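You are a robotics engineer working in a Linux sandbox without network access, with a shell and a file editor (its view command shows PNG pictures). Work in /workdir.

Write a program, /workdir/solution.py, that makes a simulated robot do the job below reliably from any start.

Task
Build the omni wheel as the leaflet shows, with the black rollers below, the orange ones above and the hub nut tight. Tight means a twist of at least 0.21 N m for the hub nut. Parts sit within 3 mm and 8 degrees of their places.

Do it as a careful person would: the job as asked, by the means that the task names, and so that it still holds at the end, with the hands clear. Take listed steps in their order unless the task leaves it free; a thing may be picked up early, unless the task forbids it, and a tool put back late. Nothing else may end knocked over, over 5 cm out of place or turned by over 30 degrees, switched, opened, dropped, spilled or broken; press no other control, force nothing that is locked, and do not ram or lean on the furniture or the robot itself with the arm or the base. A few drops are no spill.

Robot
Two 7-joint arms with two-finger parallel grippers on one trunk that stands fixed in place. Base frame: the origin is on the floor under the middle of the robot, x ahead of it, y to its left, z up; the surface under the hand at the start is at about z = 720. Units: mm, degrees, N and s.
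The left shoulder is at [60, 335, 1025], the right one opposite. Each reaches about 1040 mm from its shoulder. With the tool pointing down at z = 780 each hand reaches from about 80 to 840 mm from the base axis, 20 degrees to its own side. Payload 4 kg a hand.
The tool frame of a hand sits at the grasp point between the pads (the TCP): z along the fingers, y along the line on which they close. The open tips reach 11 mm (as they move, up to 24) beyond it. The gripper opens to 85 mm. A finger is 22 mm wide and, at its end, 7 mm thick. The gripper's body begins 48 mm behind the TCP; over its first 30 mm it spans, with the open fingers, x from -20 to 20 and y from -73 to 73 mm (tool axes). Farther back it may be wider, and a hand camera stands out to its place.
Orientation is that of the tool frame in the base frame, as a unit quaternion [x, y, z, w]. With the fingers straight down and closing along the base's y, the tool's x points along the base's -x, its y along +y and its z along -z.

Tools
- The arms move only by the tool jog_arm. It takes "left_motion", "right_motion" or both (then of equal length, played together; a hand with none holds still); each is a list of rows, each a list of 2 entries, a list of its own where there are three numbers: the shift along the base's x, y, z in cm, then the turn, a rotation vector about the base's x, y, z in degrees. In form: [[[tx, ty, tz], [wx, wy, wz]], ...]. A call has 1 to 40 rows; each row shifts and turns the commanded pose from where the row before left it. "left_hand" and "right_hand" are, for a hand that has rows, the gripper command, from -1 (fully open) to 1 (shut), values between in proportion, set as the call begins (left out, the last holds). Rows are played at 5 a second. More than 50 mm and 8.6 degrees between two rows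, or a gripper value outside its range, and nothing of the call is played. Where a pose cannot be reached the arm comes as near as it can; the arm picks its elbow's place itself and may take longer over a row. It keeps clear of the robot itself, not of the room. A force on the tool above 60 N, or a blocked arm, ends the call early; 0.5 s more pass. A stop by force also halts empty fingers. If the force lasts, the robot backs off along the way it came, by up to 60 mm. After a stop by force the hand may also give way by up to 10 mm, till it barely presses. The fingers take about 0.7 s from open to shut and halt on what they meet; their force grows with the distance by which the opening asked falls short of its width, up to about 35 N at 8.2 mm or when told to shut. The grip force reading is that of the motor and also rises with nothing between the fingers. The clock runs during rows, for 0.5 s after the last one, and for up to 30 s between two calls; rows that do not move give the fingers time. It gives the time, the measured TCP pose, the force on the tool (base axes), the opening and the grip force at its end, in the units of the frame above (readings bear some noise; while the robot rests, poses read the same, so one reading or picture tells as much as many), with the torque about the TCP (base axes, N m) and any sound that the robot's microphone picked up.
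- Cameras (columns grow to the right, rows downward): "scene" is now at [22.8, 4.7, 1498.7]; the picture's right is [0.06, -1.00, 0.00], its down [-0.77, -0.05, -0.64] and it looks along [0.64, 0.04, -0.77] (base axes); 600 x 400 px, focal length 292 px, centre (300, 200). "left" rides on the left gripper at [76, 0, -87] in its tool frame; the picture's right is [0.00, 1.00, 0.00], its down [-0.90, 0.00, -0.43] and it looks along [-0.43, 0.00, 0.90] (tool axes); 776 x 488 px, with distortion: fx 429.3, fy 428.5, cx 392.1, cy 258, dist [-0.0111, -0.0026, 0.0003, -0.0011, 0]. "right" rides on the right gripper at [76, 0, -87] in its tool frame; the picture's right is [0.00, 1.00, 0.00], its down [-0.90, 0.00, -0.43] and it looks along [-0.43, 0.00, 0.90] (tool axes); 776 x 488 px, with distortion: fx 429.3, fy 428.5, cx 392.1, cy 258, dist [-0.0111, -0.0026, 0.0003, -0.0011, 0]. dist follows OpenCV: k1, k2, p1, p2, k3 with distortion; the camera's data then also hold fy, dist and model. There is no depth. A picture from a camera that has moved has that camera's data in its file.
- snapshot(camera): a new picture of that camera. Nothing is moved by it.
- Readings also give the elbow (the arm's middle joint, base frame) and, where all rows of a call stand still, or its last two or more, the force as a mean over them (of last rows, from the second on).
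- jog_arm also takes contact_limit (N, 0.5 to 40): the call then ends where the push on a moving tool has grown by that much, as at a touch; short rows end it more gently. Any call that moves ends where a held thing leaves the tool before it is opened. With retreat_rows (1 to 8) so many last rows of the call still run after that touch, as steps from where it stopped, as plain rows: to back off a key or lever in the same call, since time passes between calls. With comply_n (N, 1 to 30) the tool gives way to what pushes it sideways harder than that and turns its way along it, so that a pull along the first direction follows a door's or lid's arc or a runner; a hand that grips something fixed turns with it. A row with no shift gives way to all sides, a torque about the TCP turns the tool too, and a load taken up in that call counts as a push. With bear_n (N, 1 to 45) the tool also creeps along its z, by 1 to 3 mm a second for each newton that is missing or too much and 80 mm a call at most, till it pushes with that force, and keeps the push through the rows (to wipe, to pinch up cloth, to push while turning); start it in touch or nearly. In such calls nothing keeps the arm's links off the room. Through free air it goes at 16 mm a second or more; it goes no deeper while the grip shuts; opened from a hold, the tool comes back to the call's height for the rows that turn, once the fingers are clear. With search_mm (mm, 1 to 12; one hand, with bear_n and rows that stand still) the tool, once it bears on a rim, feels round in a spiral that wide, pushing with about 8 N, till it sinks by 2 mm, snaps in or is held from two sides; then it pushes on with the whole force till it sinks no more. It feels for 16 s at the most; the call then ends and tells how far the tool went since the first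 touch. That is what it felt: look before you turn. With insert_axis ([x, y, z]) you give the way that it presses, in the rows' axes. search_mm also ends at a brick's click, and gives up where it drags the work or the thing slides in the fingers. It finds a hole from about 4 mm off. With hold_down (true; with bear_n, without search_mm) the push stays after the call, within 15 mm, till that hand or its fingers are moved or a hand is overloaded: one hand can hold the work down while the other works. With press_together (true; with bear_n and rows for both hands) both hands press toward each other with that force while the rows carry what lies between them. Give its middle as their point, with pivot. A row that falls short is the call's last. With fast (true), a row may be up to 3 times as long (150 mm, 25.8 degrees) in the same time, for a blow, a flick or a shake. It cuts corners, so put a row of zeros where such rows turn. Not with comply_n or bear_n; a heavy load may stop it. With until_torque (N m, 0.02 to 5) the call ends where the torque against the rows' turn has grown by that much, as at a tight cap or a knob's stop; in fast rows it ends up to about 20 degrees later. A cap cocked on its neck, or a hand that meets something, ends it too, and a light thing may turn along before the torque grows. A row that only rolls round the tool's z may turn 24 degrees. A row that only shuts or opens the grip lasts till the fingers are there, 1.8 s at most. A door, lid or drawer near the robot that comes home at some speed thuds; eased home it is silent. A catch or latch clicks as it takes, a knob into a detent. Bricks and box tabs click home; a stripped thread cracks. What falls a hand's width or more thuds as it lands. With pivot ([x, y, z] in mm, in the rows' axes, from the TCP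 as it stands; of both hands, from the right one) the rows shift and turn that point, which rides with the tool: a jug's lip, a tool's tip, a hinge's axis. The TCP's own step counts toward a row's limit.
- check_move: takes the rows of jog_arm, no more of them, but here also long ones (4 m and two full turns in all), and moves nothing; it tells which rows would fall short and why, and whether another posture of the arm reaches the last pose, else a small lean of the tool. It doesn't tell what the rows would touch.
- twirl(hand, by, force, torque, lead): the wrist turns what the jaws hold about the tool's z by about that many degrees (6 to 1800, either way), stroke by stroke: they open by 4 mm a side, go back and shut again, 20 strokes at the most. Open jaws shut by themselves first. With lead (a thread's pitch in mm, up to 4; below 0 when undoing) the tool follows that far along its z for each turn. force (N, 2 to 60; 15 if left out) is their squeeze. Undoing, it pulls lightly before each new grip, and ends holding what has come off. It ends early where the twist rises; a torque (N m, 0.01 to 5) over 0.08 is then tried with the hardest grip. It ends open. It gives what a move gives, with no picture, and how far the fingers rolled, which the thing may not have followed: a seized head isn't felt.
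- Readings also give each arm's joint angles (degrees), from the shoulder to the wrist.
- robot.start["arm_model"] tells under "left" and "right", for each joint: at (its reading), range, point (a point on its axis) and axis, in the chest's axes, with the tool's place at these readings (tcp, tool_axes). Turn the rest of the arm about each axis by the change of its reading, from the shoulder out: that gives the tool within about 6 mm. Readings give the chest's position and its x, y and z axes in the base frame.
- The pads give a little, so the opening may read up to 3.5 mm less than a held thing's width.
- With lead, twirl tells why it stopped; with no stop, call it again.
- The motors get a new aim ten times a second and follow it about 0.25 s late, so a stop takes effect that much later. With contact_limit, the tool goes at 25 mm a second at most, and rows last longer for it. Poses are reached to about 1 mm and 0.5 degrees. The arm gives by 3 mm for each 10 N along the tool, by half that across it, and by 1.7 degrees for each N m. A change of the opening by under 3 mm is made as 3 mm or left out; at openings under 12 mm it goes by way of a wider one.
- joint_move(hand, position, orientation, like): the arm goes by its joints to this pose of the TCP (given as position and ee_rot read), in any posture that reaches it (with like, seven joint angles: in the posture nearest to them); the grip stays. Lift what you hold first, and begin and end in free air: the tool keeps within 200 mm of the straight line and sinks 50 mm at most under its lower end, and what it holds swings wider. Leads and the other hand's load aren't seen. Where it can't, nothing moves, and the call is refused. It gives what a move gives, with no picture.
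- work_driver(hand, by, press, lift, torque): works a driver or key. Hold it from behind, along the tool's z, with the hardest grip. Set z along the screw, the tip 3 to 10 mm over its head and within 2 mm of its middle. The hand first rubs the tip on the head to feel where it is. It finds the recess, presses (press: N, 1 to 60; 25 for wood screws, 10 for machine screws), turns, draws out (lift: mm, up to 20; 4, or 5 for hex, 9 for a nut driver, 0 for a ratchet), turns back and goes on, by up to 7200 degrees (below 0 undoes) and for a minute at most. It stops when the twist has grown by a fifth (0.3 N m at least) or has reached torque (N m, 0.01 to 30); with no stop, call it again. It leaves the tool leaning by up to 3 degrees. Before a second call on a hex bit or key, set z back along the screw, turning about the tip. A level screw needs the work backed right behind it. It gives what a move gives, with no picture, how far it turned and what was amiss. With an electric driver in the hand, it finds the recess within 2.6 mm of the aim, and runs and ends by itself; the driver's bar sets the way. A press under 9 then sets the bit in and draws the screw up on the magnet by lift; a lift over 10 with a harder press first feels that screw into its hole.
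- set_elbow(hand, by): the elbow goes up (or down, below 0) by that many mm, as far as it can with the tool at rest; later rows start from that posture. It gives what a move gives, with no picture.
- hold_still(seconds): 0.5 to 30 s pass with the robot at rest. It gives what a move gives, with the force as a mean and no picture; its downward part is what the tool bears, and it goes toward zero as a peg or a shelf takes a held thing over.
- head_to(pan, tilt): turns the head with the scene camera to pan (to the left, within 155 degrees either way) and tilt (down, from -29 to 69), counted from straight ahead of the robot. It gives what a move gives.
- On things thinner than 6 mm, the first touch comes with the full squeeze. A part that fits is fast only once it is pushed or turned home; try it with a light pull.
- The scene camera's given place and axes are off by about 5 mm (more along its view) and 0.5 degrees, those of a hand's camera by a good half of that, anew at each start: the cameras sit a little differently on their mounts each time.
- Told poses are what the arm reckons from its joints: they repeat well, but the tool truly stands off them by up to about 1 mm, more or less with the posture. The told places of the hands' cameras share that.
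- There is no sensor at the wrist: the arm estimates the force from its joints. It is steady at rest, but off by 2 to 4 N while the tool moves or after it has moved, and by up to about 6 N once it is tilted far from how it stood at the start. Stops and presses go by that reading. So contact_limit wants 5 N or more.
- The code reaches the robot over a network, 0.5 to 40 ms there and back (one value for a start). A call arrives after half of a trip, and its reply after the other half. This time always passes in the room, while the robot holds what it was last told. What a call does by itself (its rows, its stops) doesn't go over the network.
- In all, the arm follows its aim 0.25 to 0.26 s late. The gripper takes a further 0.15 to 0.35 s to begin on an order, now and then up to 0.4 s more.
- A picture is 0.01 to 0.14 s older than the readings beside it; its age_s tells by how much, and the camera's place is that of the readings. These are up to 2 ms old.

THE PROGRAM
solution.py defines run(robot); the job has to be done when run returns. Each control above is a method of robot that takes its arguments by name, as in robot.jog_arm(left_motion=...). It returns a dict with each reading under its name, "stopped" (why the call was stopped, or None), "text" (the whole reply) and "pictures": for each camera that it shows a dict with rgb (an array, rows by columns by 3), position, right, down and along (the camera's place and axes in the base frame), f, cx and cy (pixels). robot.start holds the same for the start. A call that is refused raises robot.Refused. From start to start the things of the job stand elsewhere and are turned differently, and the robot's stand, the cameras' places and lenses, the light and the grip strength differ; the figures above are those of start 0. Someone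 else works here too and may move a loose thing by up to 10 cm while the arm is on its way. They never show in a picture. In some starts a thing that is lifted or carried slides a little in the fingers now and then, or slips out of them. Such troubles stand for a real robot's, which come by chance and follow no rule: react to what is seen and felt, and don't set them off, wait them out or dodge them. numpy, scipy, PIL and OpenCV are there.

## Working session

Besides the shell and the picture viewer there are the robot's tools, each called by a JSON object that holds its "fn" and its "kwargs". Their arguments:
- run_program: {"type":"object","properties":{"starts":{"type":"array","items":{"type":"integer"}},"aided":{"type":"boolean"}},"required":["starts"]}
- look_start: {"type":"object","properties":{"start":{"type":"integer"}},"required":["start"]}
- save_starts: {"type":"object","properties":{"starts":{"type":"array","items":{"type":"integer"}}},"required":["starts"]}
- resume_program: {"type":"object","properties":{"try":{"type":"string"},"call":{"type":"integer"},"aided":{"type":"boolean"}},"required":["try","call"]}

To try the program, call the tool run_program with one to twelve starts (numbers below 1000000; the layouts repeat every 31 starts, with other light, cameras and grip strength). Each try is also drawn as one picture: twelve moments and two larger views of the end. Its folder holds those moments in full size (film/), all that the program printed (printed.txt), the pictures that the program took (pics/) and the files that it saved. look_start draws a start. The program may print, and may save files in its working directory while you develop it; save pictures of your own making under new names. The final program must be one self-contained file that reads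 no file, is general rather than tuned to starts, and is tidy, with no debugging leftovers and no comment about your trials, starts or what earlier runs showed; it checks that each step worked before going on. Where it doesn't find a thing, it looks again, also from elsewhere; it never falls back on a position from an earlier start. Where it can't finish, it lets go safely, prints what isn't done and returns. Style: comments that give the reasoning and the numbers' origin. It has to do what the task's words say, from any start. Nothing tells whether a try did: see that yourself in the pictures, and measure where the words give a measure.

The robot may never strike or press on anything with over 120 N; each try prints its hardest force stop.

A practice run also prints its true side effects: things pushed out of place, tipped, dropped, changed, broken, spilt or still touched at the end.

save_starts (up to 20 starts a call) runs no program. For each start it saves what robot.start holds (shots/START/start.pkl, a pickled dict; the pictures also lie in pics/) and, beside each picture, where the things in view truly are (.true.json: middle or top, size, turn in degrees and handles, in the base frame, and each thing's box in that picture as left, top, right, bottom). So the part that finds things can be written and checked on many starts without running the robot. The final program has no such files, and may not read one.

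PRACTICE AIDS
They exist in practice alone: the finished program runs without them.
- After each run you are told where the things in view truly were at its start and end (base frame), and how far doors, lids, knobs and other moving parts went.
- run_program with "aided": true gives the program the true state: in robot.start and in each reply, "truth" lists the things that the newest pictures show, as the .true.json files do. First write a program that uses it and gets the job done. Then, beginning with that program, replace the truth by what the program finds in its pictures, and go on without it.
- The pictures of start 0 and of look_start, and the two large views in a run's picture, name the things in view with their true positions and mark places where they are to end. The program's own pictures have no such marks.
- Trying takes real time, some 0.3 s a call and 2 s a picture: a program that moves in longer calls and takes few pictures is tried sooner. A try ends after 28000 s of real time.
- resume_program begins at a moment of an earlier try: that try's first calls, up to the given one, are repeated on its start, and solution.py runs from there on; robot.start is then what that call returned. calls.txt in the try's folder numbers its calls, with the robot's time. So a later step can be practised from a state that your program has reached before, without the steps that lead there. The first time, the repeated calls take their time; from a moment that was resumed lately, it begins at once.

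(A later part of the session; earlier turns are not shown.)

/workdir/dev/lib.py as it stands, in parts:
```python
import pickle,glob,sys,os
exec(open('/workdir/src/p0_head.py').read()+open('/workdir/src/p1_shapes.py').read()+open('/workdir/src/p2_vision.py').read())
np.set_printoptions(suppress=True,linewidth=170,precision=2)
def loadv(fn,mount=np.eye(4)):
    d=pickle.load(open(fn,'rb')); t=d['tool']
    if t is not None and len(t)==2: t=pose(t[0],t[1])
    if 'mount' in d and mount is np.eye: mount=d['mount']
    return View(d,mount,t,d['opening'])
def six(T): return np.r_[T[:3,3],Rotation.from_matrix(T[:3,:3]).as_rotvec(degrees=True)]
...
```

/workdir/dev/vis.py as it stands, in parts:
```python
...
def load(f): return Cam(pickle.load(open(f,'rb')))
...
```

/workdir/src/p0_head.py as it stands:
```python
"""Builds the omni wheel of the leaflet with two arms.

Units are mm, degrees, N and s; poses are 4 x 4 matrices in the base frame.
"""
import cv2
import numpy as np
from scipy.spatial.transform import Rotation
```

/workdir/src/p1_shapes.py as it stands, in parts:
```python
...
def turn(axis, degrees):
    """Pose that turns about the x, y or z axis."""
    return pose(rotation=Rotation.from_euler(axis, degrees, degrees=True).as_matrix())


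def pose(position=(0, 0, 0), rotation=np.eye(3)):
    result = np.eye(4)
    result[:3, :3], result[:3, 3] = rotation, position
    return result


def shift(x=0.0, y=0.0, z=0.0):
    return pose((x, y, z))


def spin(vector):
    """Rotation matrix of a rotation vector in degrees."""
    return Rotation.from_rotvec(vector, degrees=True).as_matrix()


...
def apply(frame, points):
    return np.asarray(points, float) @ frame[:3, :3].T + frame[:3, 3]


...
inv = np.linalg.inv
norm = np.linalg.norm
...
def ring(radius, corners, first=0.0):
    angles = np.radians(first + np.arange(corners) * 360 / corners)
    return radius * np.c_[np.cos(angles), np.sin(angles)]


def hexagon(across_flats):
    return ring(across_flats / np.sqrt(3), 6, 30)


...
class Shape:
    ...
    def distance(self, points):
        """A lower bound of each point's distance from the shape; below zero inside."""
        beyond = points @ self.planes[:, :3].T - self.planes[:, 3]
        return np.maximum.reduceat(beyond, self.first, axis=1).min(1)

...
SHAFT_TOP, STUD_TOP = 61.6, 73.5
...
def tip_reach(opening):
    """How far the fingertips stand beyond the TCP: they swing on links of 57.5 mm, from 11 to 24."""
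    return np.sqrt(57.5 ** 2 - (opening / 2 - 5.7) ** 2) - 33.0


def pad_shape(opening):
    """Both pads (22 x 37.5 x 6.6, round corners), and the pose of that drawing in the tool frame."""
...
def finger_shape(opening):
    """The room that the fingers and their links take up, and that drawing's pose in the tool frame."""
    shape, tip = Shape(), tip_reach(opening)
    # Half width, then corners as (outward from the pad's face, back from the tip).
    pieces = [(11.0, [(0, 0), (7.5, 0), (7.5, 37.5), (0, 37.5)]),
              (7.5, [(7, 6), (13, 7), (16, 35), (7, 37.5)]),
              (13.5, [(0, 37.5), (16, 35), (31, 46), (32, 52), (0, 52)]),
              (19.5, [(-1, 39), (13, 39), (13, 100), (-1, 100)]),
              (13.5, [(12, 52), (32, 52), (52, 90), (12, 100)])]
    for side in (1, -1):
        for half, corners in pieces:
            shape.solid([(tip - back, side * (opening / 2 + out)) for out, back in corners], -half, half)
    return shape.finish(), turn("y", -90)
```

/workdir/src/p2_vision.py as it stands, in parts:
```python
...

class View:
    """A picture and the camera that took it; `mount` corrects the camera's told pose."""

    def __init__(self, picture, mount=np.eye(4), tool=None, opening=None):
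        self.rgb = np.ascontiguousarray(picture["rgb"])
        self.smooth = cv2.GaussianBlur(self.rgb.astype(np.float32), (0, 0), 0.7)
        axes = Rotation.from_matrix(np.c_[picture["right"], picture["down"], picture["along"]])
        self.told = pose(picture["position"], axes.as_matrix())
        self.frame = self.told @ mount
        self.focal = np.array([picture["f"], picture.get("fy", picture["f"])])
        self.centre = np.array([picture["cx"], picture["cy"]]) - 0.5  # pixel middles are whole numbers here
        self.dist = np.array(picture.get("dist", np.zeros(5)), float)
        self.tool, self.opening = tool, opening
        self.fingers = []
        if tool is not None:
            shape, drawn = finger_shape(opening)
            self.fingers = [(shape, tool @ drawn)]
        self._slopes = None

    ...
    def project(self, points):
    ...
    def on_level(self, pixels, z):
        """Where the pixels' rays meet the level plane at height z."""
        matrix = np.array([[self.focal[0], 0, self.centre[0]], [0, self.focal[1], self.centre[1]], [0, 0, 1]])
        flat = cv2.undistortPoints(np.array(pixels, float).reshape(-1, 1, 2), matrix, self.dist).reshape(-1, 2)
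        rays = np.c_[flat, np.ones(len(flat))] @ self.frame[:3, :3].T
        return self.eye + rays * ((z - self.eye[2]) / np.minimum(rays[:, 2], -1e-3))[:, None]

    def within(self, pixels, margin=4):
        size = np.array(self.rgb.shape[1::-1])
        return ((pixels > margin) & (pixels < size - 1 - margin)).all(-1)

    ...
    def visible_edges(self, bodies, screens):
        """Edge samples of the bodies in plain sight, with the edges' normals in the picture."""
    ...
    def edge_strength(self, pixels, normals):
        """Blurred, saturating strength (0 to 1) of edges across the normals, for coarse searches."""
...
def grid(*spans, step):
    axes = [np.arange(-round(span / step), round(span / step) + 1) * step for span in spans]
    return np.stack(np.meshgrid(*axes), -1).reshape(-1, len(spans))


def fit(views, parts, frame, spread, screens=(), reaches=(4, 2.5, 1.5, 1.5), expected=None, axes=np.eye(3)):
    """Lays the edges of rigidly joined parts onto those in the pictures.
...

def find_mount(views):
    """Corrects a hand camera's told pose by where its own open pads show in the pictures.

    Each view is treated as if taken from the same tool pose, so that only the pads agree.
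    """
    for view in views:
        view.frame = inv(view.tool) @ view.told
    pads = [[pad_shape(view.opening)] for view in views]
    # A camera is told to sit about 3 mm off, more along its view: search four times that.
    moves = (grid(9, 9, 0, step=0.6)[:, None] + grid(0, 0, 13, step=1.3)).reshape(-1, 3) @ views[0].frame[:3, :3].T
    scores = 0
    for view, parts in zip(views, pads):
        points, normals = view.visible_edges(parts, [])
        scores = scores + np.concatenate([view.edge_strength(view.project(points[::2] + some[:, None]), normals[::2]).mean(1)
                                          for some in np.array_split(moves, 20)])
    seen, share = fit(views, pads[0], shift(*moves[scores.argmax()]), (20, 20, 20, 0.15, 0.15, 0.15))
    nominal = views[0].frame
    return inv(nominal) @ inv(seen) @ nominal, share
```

View /workdir/pics/a.png

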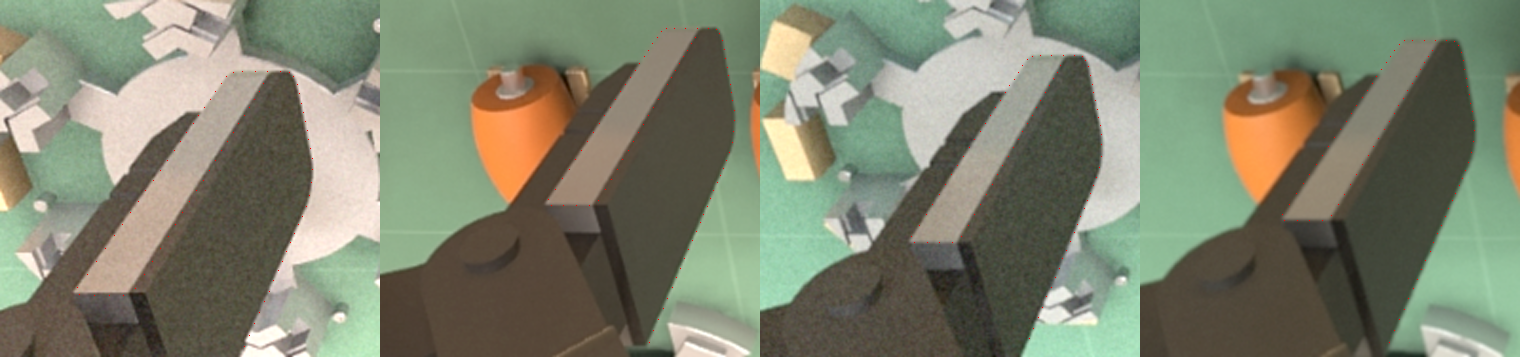

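```bash
cd /workdir; cat > dev/t2.py <<'E'
import sys; sys.path.insert(0,'dev')
from lib import *
GP=pickle.load(open('dev/gridposes.pkl','rb'))
A=[];B=[]
for fn,x in GP.items():
    if '006' in fn and ('/b_' in fn or '/r_' in fn) and 'low-' not in fn:
        v=loadv(fn); rel=inv(v.tool)@v.told; true=v.told@pose(x[:3],spin(x[3:])); 
        a=six(inv(v.tool)@true@turn('x',0)); print(fn[-14:].ljust(14),'told in tool',rel[:3,3],rel[:3,2]*57.3,rel[0,0]*57.3,' true in tool',a[:3]); A.append(x[:3]);B.append(a[:3])
print(np.std(A,0),np.std(B,0))
for d in('007_start8/left','007_start3/left'):
  for n in 'f85 f42 f19 y0 y60 y120 y180'.split():
    v=loadv(f'runs/{d}_{n}.pkl'); rel=inv(v.tool)@v.told; M,sh=find_mount([loadv(f'runs/{d}_{n}.pkl')]); print(d,n,rel[:3,3],(rel@M)[:3,3],round(sh,2))
E
python3 dev/t2.py
```

```text
rt5/b_low0.pkl told in tool [ 76.76   0.58 -86.62] [-24.54  -0.01  51.78] 0.007066915296619181  true in tool [ 75.86  -2.55 -81.47]
t5/b_low30.pkl told in tool [ 76.65   0.11 -86.29] [-24.68   0.01  51.71] 0.022925767292813173  true in tool [ 76.18  -2.92 -81.37]
5/b_top180.pkl told in tool [ 76.06  -0.78 -86.63] [-24.67   0.05  51.72] 0.016139751093184287  true in tool [ 76.77  -2.77 -81.49]
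t5/b_v-120.pkl told in tool [ 76.54  -0.37 -86.35] [-24.72  -0.07  51.69] -0.03672978569505143  true in tool [ 76.1   -2.08 -81.75]
t5/b_v-150.pkl told in tool [ 76.51  -0.47 -86.09] [-24.67  -0.05  51.71] 0.028310723034822936  true in tool [ 76.78  -2.21 -81.36]
t5/b_v-180.pkl told in tool [ 76.    -0.52 -86.1 ] [-24.73   0.01  51.69] -0.0006911939178721797  true in tool [ 76.47  -3.01 -81.24]
rt5/b_v-30.pkl told in tool [ 76.58  -0.06 -86.12] [-24.62  -0.01  51.74] 0.0017540691741633693  true in tool [ 75.84  -2.71 -81.59]
rt5/b_v-60.pkl told in tool [ 76.86   0.23 -86.42] [-24.59  -0.02  51.76] 0.06171172561094957  true in tool [ 75.81  -2.26 -82.06]
rt5/b_v-90.pkl told in tool [ 77.06  -0.36 -86.22] [-24.68   0.05  51.71] 0.08482421395560548  true in tool [ 76.41  -2.2  -82.47]
tart5/b_v0.pkl told in tool [ 76.47   0.43 -86.35] [-24.65   0.06  51.73] 0.015542469239302567  true in tool [ 76.26  -2.63 -81.57]
art5/r_top.pkl told in tool [ 76.19  -0.45 -86.32] [-24.7    0.02  51.7 ] 0.020290686965717505  true in tool [ 75.69  -2.22 -81.8 ]
tart5/r_v0.pkl told in tool [ 76.43   0.2  -86.75] [-24.56   0.1   51.77] 0.05952768562693938  true in tool [ 76.78  -2.98 -81.9 ]
art5/r_v90.pkl told in tool [ 76.7   -0.01 -86.3 ] [-24.63  -0.11  51.73] -0.021195552580413786  true in tool [ 75.49  -2.87 -82.17]
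[0.56 0.64 0.29] [0.42 0.32 0.34]
007_start8/left f85 [ 77.2   0.1 -86.5] [ 72.54  -0.62 -78.02] 0.93
007_start8/left f42 [ 77.    0.1 -86.8] [ 72.86  -0.61 -78.33] 0.92
007_start8/left f19 [ 77.    0.1 -86.8] [ 72.28  -0.58 -77.67] 0.81
007_start8/left y0 [ 76.85   0.4  -86.79] [ 72.46  -0.57 -78.1 ] 0.96
007_start8/left y60 [ 76.02   0.78 -86.67] [ 72.55  -0.56 -78.05] 0.94
007_start8/left y120 [ 75.83   0.55 -86.37] [ 72.67  -0.55 -77.87] 0.93
007_start8/left y180 [ 75.33  -0.45 -86.35] [ 72.63  -0.4  -77.97] 0.94
007_start3/left f85 [ 75.83   0.   -86.75] [ 77.89  -0.47 -88.43] 0.99
007_start3/left f42 [ 75.93  -0.3  -86.55] [ 77.81  -0.41 -88.34] 0.96
007_start3/left f19 [ 76.03  -0.26 -86.45] [ 77.14  -0.42 -87.68] 0.91
007_start3/left y0 [ 75.85   0.03 -86.7 ] [ 77.94  -0.48 -88.38] 0.99
007_start3/left y60 [ 76.04  -0.32 -86.39] [ 77.83  -0.61 -88.43] 0.99
007_start3/left y120 [ 76.99  -0.05 -86.87] [ 77.73  -0.28 -88.53] 1.0
007_start3/left y180 [ 76.67   0.52 -86.65] [ 77.73  -0.42 -88.51] 0.99
```

```bash
cd /workdir; python3 - <<'E'
s=open('src/p1_shapes.py').read()
s=s.replace("""              (7.5, [(7, 6), (13, 7), (16, 35), (7, 37.5)]),
              (13.5, [(0, 37.5), (16, 35), (31, 46), (32, 52), (0, 52)]),""","""              (7.5, [(7, 6), (13, 7), (15, 35), (7, 37.5)]),
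              (13.5, [(0, 37.5), (17, 35), (28, 45), (32, 52), (0, 52)]),""")
open('src/p1_shapes.py','w').write(s)
s=open('src/p2_vision.py').read()
a=s.index('    """A picture and the camera'); b=s.index('        self.focal')
s=s[:a]+'''    """A picture and the camera that took it.

    A hand camera is placed by the tool's pose and its measured `mount` on the tool, since
    its told place is several millimetres off.
    """

    def __init__(self, picture, tool=None, mount=None, opening=None):
        self.rgb = np.ascontiguousarray(picture["rgb"])
        self.smooth = cv2.GaussianBlur(self.rgb.astype(np.float32), (0, 0), 0.7)
        self.frame = told_camera(picture) if tool is None else tool @ mount
'''+s[b:]
s=s.replace('''class View:''','''def told_camera(picture):
    axes = Rotation.from_matrix(np.c_[picture["right"], picture["down"], picture["along"]])
    return pose(picture["position"], axes.as_matrix())


class View:''')
a=s.index('def find_mount')
s=s[:a]+'''def find_mount(views, told):
    """A hand camera's true pose on the tool, from where its own open pads show.

    The views are all treated as taken from one tool pose, so that only the pads agree.
    """
    pads = [pad_shape(views[0].opening)]
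    # A camera is said to sit about 3 mm off, more along its view: search three to four times that.
    moves = (grid(9, 9, 0, step=0.6)[:, None] + grid(0, 0, 13, step=1.3)).reshape(-1, 3) @ told[:3, :3].T
    scores = np.zeros(len(moves))
    for view in views:
        view.frame = told
        points, normals = view.visible_edges(pads, [])
        for some in np.array_split(np.arange(len(moves)), 20):
            scores[some] += view.edge_strength(view.project(points[::2] + moves[some, None]), normals[::2]).mean(1)
    seen, share = fit(views, pads, shift(*moves[scores.argmax()]), (20, 20, 20, 0.15, 0.15, 0.15))
    return inv(seen) @ told, share

'''
open('src/p2_vision.py','w').write(s)
s=open('dev/lib.py').read()
a=s.index('def loadv'); b=s.index('def six')
s=s[:a]+'''NOM=pose((76.3,0,-86.5),np.c_[[0,1,0],[-np.cos(np.radians(25.5)),0,-np.sin(np.radians(25.5))],[-np.sin(np.radians(25.5)),0,np.cos(np.radians(25.5))]])
def loadv(fn,mount=None):
    d=pickle.load(open(fn,'rb')); t=d['tool']
    if t is not None and len(t)==2: t=pose(t[0],told_camera(d)[:3,:3]@NOM[:3,:3].T)
    if mount is None: mount=d.get('mount',NOM)
    return View(d,t,mount,d['opening'])
'''+s[b:]
open('dev/lib.py','w').write(s)
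E
cat > dev/t3.py <<'E'
import sys; sys.path.insert(0,'dev')
from lib import *
DOWN=turn('y',180)
def surf(poly,z0,z1):
    P=[]
    for a,b in zip(poly,np.roll(poly,-1,0)):
        for t in np.linspace(0,1,max(2,int(norm(b-a)))):
            for z in np.linspace(z0,z1,max(2,int(z1-z0))): P.append([*(a+t*(b-a)),z])
    return np.array(P)
shaft=np.r_[surf(hexagon(14),14,SHAFT_TOP),surf(ring(3.4,12),SHAFT_TOP,STUD_TOP)]
G=grid(70,70,step=.7); r=norm(G,axis=1)
def top(mask,z): return np.c_[G[mask],np.full(mask.sum(),z)]
blk=top((abs(G[:,0])<9.1)&(G[:,1]>51.4-1.3)&(G[:,1]<58.3),7)
low=np.r_[top((r<29.5)&(r>14),3.7),surf(ring(14,40),4,13),top((G[:,1]>30)&(abs(G[:,0])<20),0)]
olow=np.r_[top((r<29.5)&(r>14)|((abs(G[:,0])<5.5)&(G[:,1]<46)&(G[:,1]>0)),25),surf(ring(14,40),25,39)]
F,dr=finger_shape(23.5)
def clr(P,tool): return F.distance(apply(inv(tool@dr),P)).min()
print('phi theta a d | black: shaft low block | orange: shaft low   (release with axle 1 below post top)')
for phi in(0,15,25,30,35,40):
  for th in(0,4,8,12,16):
    for a,d in ((11,4),) if phi==0 else ((7,4.5),):
        grip=shift(-(11-a),0,tip_reach(19)-d)  # roller in the tool frame
        o=turn('x',-th)@turn('y',phi)@DOWN
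        res=[]
        for z,rot,sets in((13.4,0,(shaft,low,blk)),(38,30,(shaft,olow))):
            tool=shift(0,40,z)@o@inv(grip)
            res+= [clr(apply(turn('z',rot),P) if P is shaft else P,tool) for P in sets]
        print(phi,th,a,d,np.array(res))
E
python3 dev/t3.py
```

```text
phi theta a d | black: shaft low block | orange: shaft low   (release with axle 1 below post top)
0 0 11 4 [-11.87   3.75   2.59   2.09   2.37]
0 4 11 4 [-6.98  5.52  1.32  5.65  4.16]
0 8 11 4 [-2.29  5.78  0.01  8.52  5.74]
0 12 11 4 [ 1.63  4.81 -1.02  8.63  5.49]
0 16 11 4 [ 5.54  3.7  -2.06  8.86  5.42]
15 0 7 4.5 [-6.41  2.25  0.43  2.6   1.5 ]
15 4 7 4.5 [-5.11  3.68 -0.63  6.11  2.69]
15 8 7 4.5 [-1.79  3.71 -1.52  8.33  4.18]
15 12 7 4.5 [ 2.16  2.63 -2.27  8.36  5.27]
15 16 7 4.5 [ 6.12  1.84 -3.07  8.52  5.03]
25 0 7 4.5 [-4.25  2.02 -0.28  3.96  1.48]
25 4 7 4.5 [-2.74  2.81 -1.1   7.36  2.05]
25 8 7 4.5 [ 0.24  2.81 -2.06  8.18  3.46]
25 12 7 4.5 [ 3.95  1.96 -2.7   8.14  4.11]
25 16 7 4.5 [ 7.68  1.12 -3.45  8.23  3.57]
30 0 7 4.5 [-2.05  1.99 -0.51  4.92  1.47]
30 4 7 4.5 [-1.2   2.48 -1.38  8.24  2.03]
30 8 7 4.5 [ 1.6   2.52 -2.15  8.06  3.15]
30 12 7 4.5 [ 5.15  1.69 -2.95  7.95  3.67]
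30 16 7 4.5 [ 7.67  0.78 -3.45  8.13  2.88]
35 0 7 4.5 [ 0.26  1.63 -0.67  6.06  1.46]
35 4 7 4.5 [ 1.13  2.26 -1.64  8.25  2.  ]
35 8 7 4.5 [ 2.96  2.33 -2.35  7.95  2.71]
35 12 7 4.5 [ 6.56  1.34 -2.95  7.91  3.67]
35 16 7 4.5 [ 7.66  0.61 -3.45  7.92  2.88]
40 0 7 4.5 [ 2.19  1.38 -0.75  6.95  1.46]
40 4 7 4.5 [ 3.28  1.91 -1.66  8.18  1.96]
40 8 7 4.5 [ 4.6   1.98 -2.51  7.89  2.27]
40 12 7 4.5 [ 7.42  1.24 -3.19  7.7   3.62]
40 16 7 4.5 [ 7.64  0.5  -3.45  7.64  2.88]
```

```bash
cd /workdir; cat > dev/t4.py <<'E'
import sys; sys.path.insert(0,'dev')
from lib import *
import json,collections
S=collections.defaultdict(list); W=[]
for s in range(20):
    st=pickle.load(open(f'shots/{s}/start.pkl','rb'))
    for cam in('left','right','scene'):
        v=View(st['pictures'][cam]); L=np.log(cv2.GaussianBlur(v.rgb.astype(np.float32),(0,0),1.0)+8)
        F=np.dstack([L[...,0]-L[...,1],L[...,2]-L[...,1],L.mean(2)])
        g=(F[...,0]<-.15)&(F[...,1]<.05)&(F[...,1]>-.5); m=np.median(F[g],0); S['mat '+('scene' if cam=='scene' else 'hand')].append(m)
        if cam=='scene': continue
        for t in json.load(open(f'shots/{s}/pics/000_{cam}.true.json'))['things']:
            b=t['box']; 
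            if b[3]>320 and not (270<b[0] and b[2]<520): continue
            cx,cy=(b[0]+b[2])/2,(b[1]+b[3])/2; w,h=(b[2]-b[0])*.27,(b[3]-b[1])*.27
            S[t['name']]+=list((F[int(cy-h):int(cy+h)+1,int(cx-w):int(cx+w)+1]-m).reshape(-1,3))
        uv=v.project([[420,y,720] for y in range(-300,300,20)]); uv=uv[v.within(uv)].astype(int); S['table']+=list(F[uv[:,1],uv[:,0]]-m)
for k,a in S.items(): print(k.ljust(14),len(a),*np.percentile(a,[3,25,50,75,97],axis=0).T)
st=pickle.load(open('shots/4/start.pkl','rb')); v=View(st['pictures']['scene']); print(v.on_level([[517,335],[420,155],[48,297]],720))
E
python3 dev/t4.py
```

```text
Traceback (most recent call last):
  File "/workdir/dev/t4.py", line 13, in <module>
    b=t['box'];
      ~^^^^^^^
KeyError: 'box'
```

```bash
cd /workdir && ls -la . src dev runs && cat src/p0_head.py src/p1_shapes.py
```

```text
.:
total 40
drwxr-xr-x  8 agent agent 4096 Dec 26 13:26 .
drwxr-xr-x 22 root  root  4096 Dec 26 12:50 ..
drwxr-xr-x  2 agent agent 4096 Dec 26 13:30 dev
drwxr-xr-x  2 agent agent 4096 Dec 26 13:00 pics
drwxr-xr-x  8 agent agent 4096 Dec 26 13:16 runs
drwxr-xr-x 22 agent agent 4096 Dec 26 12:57 shots
-rw-r--r--  1 agent agent 4002 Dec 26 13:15 solution.py
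drwxr-xr-x  2 agent agent 4096 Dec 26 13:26 src
drwxr-xr-x  3 agent agent 4096 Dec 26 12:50 start0
-rw-r--r--  1 agent agent  695 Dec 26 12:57 tab.py

dev:
total 92
drwxr-xr-x 2 agent agent 4096 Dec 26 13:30 .
drwxr-xr-x 8 agent agent 4096 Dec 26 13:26 ..
-rw-r--r-- 1 agent agent 2273 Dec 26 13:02 base.py
-rw-r--r-- 1 agent agent 2754 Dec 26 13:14 dims.py
-rw-r--r-- 1 agent agent  825 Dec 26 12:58 e1.py
-rw-r--r-- 1 agent agent 1694 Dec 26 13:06 e2.py
-rw-r--r-- 1 agent agent 1729 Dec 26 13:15 e3.py
-rw-r--r-- 1 agent agent  549 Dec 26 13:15 f1.py
-rw-r--r-- 1 agent agent 2478 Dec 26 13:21 f2.py
-rw-r--r-- 1 agent agent  388 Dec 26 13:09 g1.py
-rw-r--r-- 1 agent agent 2016 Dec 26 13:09 g2.py
-rw-r--r-- 1 agent agent  978 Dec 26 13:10 g3.py
-rw-r--r-- 1 agent agent 5566 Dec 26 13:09 gridposes.pkl
-rw-r--r-- 1 agent agent 1834 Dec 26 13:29 lib.py
-rw-r--r-- 1 agent agent 7802 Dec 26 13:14 model.py
-rw-r--r-- 1 agent agent  582 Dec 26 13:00 mont.py
-rw-r--r-- 1 agent agent 1529 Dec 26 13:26 t1.py
-rw-r--r-- 1 agent agent  754 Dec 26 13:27 t2.py
-rw-r--r-- 1 agent agent 1438 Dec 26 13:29 t3.py
-rw-r--r-- 1 agent agent 1289 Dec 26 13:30 t4.py
-rw-r--r-- 1 agent agent 3136 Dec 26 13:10 vis.py

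runs:
total 32
drwxr-xr-x 8 agent agent 4096 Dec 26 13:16 .
drwxr-xr-x 8 agent agent 4096 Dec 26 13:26 ..
drwxr-xr-x 3 agent agent 4096 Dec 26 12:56 002_start1
drwxr-xr-x 4 agent agent 4096 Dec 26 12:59 004_start0
drwxr-xr-x 4 agent agent 4096 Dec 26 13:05 005_start1
drwxr-xr-x 4 agent agent 4096 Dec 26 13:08 006_start5
drwxr-xr-x 4 agent agent 4096 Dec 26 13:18 007_start3
drwxr-xr-x 4 agent agent 4096 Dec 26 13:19 007_start8

src:
total 40
drwxr-xr-x 2 agent agent  4096 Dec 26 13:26 .
drwxr-xr-x 8 agent agent  4096 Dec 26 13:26 ..
-rw-r--r-- 1 agent agent   212 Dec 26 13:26 p0_head.py
-rw-r--r-- 1 agent agent 12515 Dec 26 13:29 p1_shapes.py
-rw-r--r-- 1 agent agent  9931 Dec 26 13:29 p2_vision.py
"""Builds the omni wheel of the leaflet with two arms.

Units are mm, degrees, N and s; poses are 4 x 4 matrices in the base frame.
"""
import cv2
import numpy as np
from scipy.spatial.transform import Rotation


# ---------------------------------------------------------------- poses

def turn(axis, degrees):
    """Pose that turns about the x, y or z axis."""
    return pose(rotation=Rotation.from_euler(axis, degrees, degrees=True).as_matrix())


def pose(position=(0, 0, 0), rotation=np.eye(3)):
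    result = np.eye(4)
    result[:3, :3], result[:3, 3] = rotation, position
    return result


def shift(x=0.0, y=0.0, z=0.0):
    return pose((x, y, z))


def spin(vector):
    """Rotation matrix of a rotation vector in degrees."""
    return Rotation.from_rotvec(vector, degrees=True).as_matrix()


def turn_between(start, end):
    """Rotation vector (base axes, degrees) from one pose's orientation to another's."""
    return Rotation.from_matrix(end[:3, :3] @ start[:3, :3].T).as_rotvec(degrees=True)


def apply(frame, points):
    return np.asarray(points, float) @ frame[:3, :3].T + frame[:3, 3]


def azimuth(vector):
    return np.degrees(np.arctan2(vector[1], vector[0]))


def wrap(angle, period=360.0):
    return (angle + period / 2) % period - period / 2


def tilt(frame):
    return np.degrees(np.arccos(np.clip(frame[2, 2], -1, 1)))


inv = np.linalg.inv
norm = np.linalg.norm


# ---------------------------------------------------------------- shapes

def ring(radius, corners, first=0.0):
    angles = np.radians(first + np.arange(corners) * 360 / corners)
    return radius * np.c_[np.cos(angles), np.sin(angles)]


def hexagon(across_flats):
    return ring(across_flats / np.sqrt(3), 6, 30)


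def oblong(x0, x1, y0, y1):
    return np.array([(x0, y0), (x1, y0), (x1, y1), (x0, y1)], float)


def turned(polygon, degrees):
    return np.asarray(polygon, float) @ turn("z", degrees)[:2, :2].T


class Shape:
    """A union of convex prisms along z, with points sampled on the edges that a camera sees."""

    SPACING = 1.5  # between edge samples: about 5 px at working distance

    def __init__(self):
        self.solids, self.samples, self.lathes = [], [], []

    def line(self, start, end, sides=np.zeros((2, 3))):
        """An edge; `sides` are the two directions off it, to test whether it is buried."""
        start, end = np.array(start, float), np.array(end, float)
        length = norm(end - start)
        count = max(1, round(length / self.SPACING))
        for t in (np.arange(count) + 0.5) / count:
            self.samples.append([start + t * (end - start), (end - start) / length, *sides])

    def outline(self, polygon, z):
        for start, end in zip(polygon, np.roll(polygon, -1, 0)):
            self.line([*start, z], [*end, z])

    def solid(self, polygon, z0, z1):
        """A prism that hides things but has no edges of its own."""
        polygon = np.array(polygon, float)
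        if cv2.contourArea(polygon.astype(np.float32), True) < 0:
            polygon = polygon[::-1]
        sides = np.roll(polygon, -1, 0) - polygon
        normals = np.c_[sides[:, 1], -sides[:, 0], np.zeros(len(sides))] / norm(sides, axis=1)[:, None]
        walls = np.c_[normals, (normals[:, :2] * polygon).sum(1)]
        self.solids.append(np.r_[walls, [[0, 0, 1, z1], [0, 0, -1, -z0]]])
        return polygon, sides, normals

    def prism(self, polygon, z0, z1):
        polygon, sides, normals = self.solid(polygon, z0, z1)
        for i, corner in enumerate(polygon):
            for z in (z0, z1):
                self.line([*corner, z], [*(corner + sides[i]), z], [normals[i], (0, 0, 1)])
            if normals[i] @ normals[i - 1] < 0.9:  # a real corner, not a step along a curve
                off = inv([normals[i, :2], normals[i - 1, :2]]).T
                self.line([*corner, z0], [*corner, z1], np.c_[off, [0, 0]])

    def cylinder(self, radius, z0, z1, corners=48):
        self.prism(ring(radius, corners), z0, z1)
        heights = np.linspace(z0 + 0.7, z1 - 0.7, max(2, round((z1 - z0) / self.SPACING)))
        self.lathes.append((heights, np.full(len(heights), radius)))

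    def finish(self):
        """Drops edges that lie inside the union or on a flat face of it."""
        self.planes = np.vstack(self.solids).astype(np.float32)
        self.first = np.cumsum([0] + [len(solid) for solid in self.solids[:-1]])
        points, tangents, one, other = np.array(self.samples, float).reshape(-1, 4, 3).transpose(1, 0, 2)
        filled = sum((self.distance(points + 0.25 * (a * one + b * other)) < 0.02).astype(int)
                     for a in (-1, 1) for b in (-1, 1))
        real = (filled % 2 == 1) | ~one.any(1)
        self.points, self.tangents = points[real], tangents[real]
        return self

    def distance(self, points):
        """A lower bound of each point's distance from the shape; below zero inside."""
        beyond = points @ self.planes[:, :3].T - self.planes[:, 3]
        return np.maximum.reduceat(beyond, self.first, axis=1).min(1)

    def hides(self, points, eye):
        """Which lines of sight from the points to the eye run through the shape."""
        normals = self.planes[:, :3].T
        room = self.planes[:, 3] - 0.15 - points.astype(np.float32) @ normals  # 0.15: not by their own face
        rate = (eye - points).astype(np.float32) @ normals
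        rate[rate == 0] = 1e-9
        crossing = room / rate
        enter = np.maximum.reduceat(np.where(rate < 0, crossing, 0), self.first, axis=1)
        leave = np.minimum.reduceat(np.where(rate > 0, crossing, 1), self.first, axis=1)
        return (leave > np.maximum(enter, 0)).any(1)

    def edges(self, eye):
        """Edge samples and tangents, with the outlines of round faces as seen from the eye."""
        points, tangents = [self.points], [self.tangents]
        for z, radius in self.lathes:
            cosine = (radius + np.gradient(radius, z) * (eye[2] - z)) / np.hypot(*eye[:2])
            if abs(cosine).max() < 1:
                for side in (-1, 1):
                    angle = np.arctan2(eye[1], eye[0]) + side * np.arccos(cosine)
                    contour = np.c_[radius * np.cos(angle), radius * np.sin(angle), z]
                    along = np.gradient(contour, axis=0)
                    points.append(contour)
                    tangents.append(along / norm(along, axis=1)[:, None])
        return np.vstack(points), np.vstack(tangents)


# The kit's dimensions were measured in close pictures from all sides, scaled by the
# mat's 50 mm grid; they are good to about 0.1 mm. Each part has its origin in the middle
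# of its underside and a flat of its hexagon toward x; a roller has its axle along z.
SLOT_RADIUS = 40.0                        # of the rollers' axles from the wheel's axis
HALF_GAP, RIM, POST_INSIDE = 13.6, 48.6, 33.0
BASE_HEIGHT, MIDDLE_HEIGHT, COVER_HEIGHT, COLLAR_HEIGHT, NUT_HEIGHT = 14.4, 24.6, 15.9, 8.6, 13.8
SHAFT_TOP, STUD_TOP = 61.6, 73.5
SLOT_DEPTH = 5.5
ROLLER_RADIUS, PIN_RADIUS = 9.6, 1.5
HUB_RADIUS, COLLAR_RADIUS, NUT_RADIUS = 14.0, 15.9, 15.8
TAN30 = np.tan(np.radians(30))


def on_rim(across):
    return np.sqrt(RIM ** 2 - across ** 2), across


def add_posts(shape, first_gap, z0, z1):
    """Six posts, each with two slots; drawn per half post as (radial, across the gap)."""
    inner, outer, back = 37.6, 42.4, 18.6
    halves = [([(POST_INSIDE, HALF_GAP), (inner, HALF_GAP), (inner, inner * TAN30),
                (POST_INSIDE, POST_INSIDE * TAN30)], z1),
              ([(outer, HALF_GAP), on_rim(HALF_GAP), on_rim(18.7), (outer, 23.75)], z1),
              ([(inner, back), (outer, back), (outer, 23.75), on_rim(RIM / 2), (inner, inner * TAN30)], z1),
              (oblong(inner, outer, HALF_GAP, back), z1 - SLOT_DEPTH)]
    for gap in range(first_gap, 360, 60):
        for side in (1, -1):
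            for polygon, top in halves:
                shape.prism(turned(np.array(polygon) * [1, side], gap), z0, top)


def add_spokes(shape, first, length, z0, z1):
    for angle in range(first, 360, 60):
        shape.prism(turned(oblong(25, length, -5.5, 5.5), angle), z0, z1)


def add_caps(shape, first):
    """The six feet with which a plate closes the slots below it."""
    half = 30 - np.degrees(np.arcsin(HALF_GAP / RIM))
    arc = [turned((RIM, 0), angle) for angle in np.linspace(-half, half, 6)]
    corner = turned((POST_INSIDE, HALF_GAP), -30)
    for angle in range(first, 360, 60):
        shape.prism(turned([corner, *arc, corner * [1, -1]], angle), 0, 6.9)


def base_shape():
    shape = Shape()
    shape.cylinder(29.45, 0, 3.7, 96)
    shape.cylinder(HUB_RADIUS, 3.7, 12.6)
    shape.solid(ring(12.3, 24), 12.6, BASE_HEIGHT)  # the hub's chamfered top
    shape.prism(hexagon(14), BASE_HEIGHT, SHAFT_TOP)
    shape.cylinder(3.2, SHAFT_TOP, STUD_TOP, 16)
    add_spokes(shape, 0, 36, 0, 3.7)
    add_posts(shape, 30, 0, BASE_HEIGHT)
    return shape.finish()


def jig_shape():
    """The wooden blocks round the base: one behind each post, and one in two of the gaps."""
    shape = Shape()
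    for angle in range(0, 360, 60):
        shape.prism(turned(oblong(50.2, 58.3, -7.05, 7.05), angle), 0, 7)
    for angle in (90, 270):
        shape.prism(turned(oblong(51.4, 58.3, -9.1, 9.1), angle), 0, 7)
    return shape.finish()


def plate_shape(height, disc_top, first_cap):
    shape = Shape()
    shape.cylinder(29.45, 7, disc_top, 96)
    shape.cylinder(HUB_RADIUS, 0, height)
    shape.outline(hexagon(14.5), height)
    add_spokes(shape, first_cap, 46, 6.9, disc_top)
    add_caps(shape, first_cap)
    return shape


def middle_shape():
    shape = plate_shape(MIDDLE_HEIGHT, 10.6, 0)
    add_spokes(shape, 30, 36, 7, 10.6)
    add_posts(shape, 0, 10.2, MIDDLE_HEIGHT)
    return shape.finish()


def ring_shape(radius, height, hole):
    shape = Shape()
    shape.cylinder(radius, 0, height)
    shape.outline(hole, height)
    return shape.finish()


def roller_shape():
    shape = Shape()
    half, end_radius = 13.0, 7.9
    z = np.linspace(-half, half, 19)
    radius = ROLLER_RADIUS - (ROLLER_RADIUS - end_radius) * (z / half) ** 2
    for i in range(0, 18, 3):
        shape.solid(ring(min(radius[i], radius[i + 3]), 24), max(z[i] - 0.2, -half), min(z[i + 3] + 0.2, half))
    shape.lathes.append((z[1:-1], radius[1:-1]))
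    for side in (1, -1):
        shape.outline(ring(end_radius, 32), side * half)
        shape.cylinder(PIN_RADIUS, *sorted([side * half, side * 18.0]), 12)
    return shape.finish()


BASE, JIG, MIDDLE, ROLLER = base_shape(), jig_shape(), middle_shape(), roller_shape()
COVER = plate_shape(COVER_HEIGHT, 9.6, 30).finish()
COLLAR = ring_shape(COLLAR_RADIUS, COLLAR_HEIGHT, hexagon(14.5))
NUT = ring_shape(NUT_RADIUS, NUT_HEIGHT, ring(4.0, 16))


def tip_reach(opening):
    """How far the fingertips stand beyond the TCP: they swing on links of 57.5 mm, from 11 to 24."""
    return np.sqrt(57.5 ** 2 - (opening / 2 - 5.7) ** 2) - 33.0


def pad_shape(opening):
    """Both pads (22 x 37.5 x 6.6, round corners), and the pose of that drawing in the tool frame."""
    shape, tip = Shape(), tip_reach(opening)
    corner = [(5.5, tip - 5.5) + turned((5.5, 0), angle) for angle in np.linspace(0, 90, 6)]
    face = np.array([(11, tip - 37.5), *corner, *(np.array(corner)[::-1] * [-1, 1]), (-11, tip - 37.5)])
    for side in (1, -1):
        inside, rubber, outside = (side * (opening / 2 + depth) for depth in (0, 1.25, 6.55))
        shape.solid(face, *sorted([inside, outside]))
        for start, end in zip(face[3:-1], face[4:]):
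            shape.line([*start, inside], [*end, inside])
        for start, end in zip(face[:3], face[1:4]):
            shape.line([*start, outside], [*end, outside])
        shape.line([*face[0], rubber], [*face[1], rubber])
        shape.line([*face[0], rubber], [*face[0], outside])
        shape.line([*face[3], inside], [*face[3], outside])
    return shape.finish(), turn("x", 90)


def finger_shape(opening):
    """The room that the fingers and their links take up, and that drawing's pose in the tool frame."""
    shape, tip = Shape(), tip_reach(opening)
    # Half width, then corners as (outward from the pad's face, back from the tip).
    pieces = [(11.0, [(0, 0), (7.5, 0), (7.5, 37.5), (0, 37.5)]),
              (7.5, [(7, 6), (13, 7), (15, 35), (7, 37.5)]),
              (13.5, [(0, 37.5), (17, 35), (28, 45), (32, 52), (0, 52)]),
              (19.5, [(-1, 39), (13, 39), (13, 100), (-1, 100)]),
              (13.5, [(12, 52), (32, 52), (52, 90), (12, 100)])]
    for side in (1, -1):
        for half, corners in pieces:
            shape.solid([(tip - back, side * (opening / 2 + out)) for out, back in corners], -half, half)
    return shape.finish(), turn("y", -90)
```

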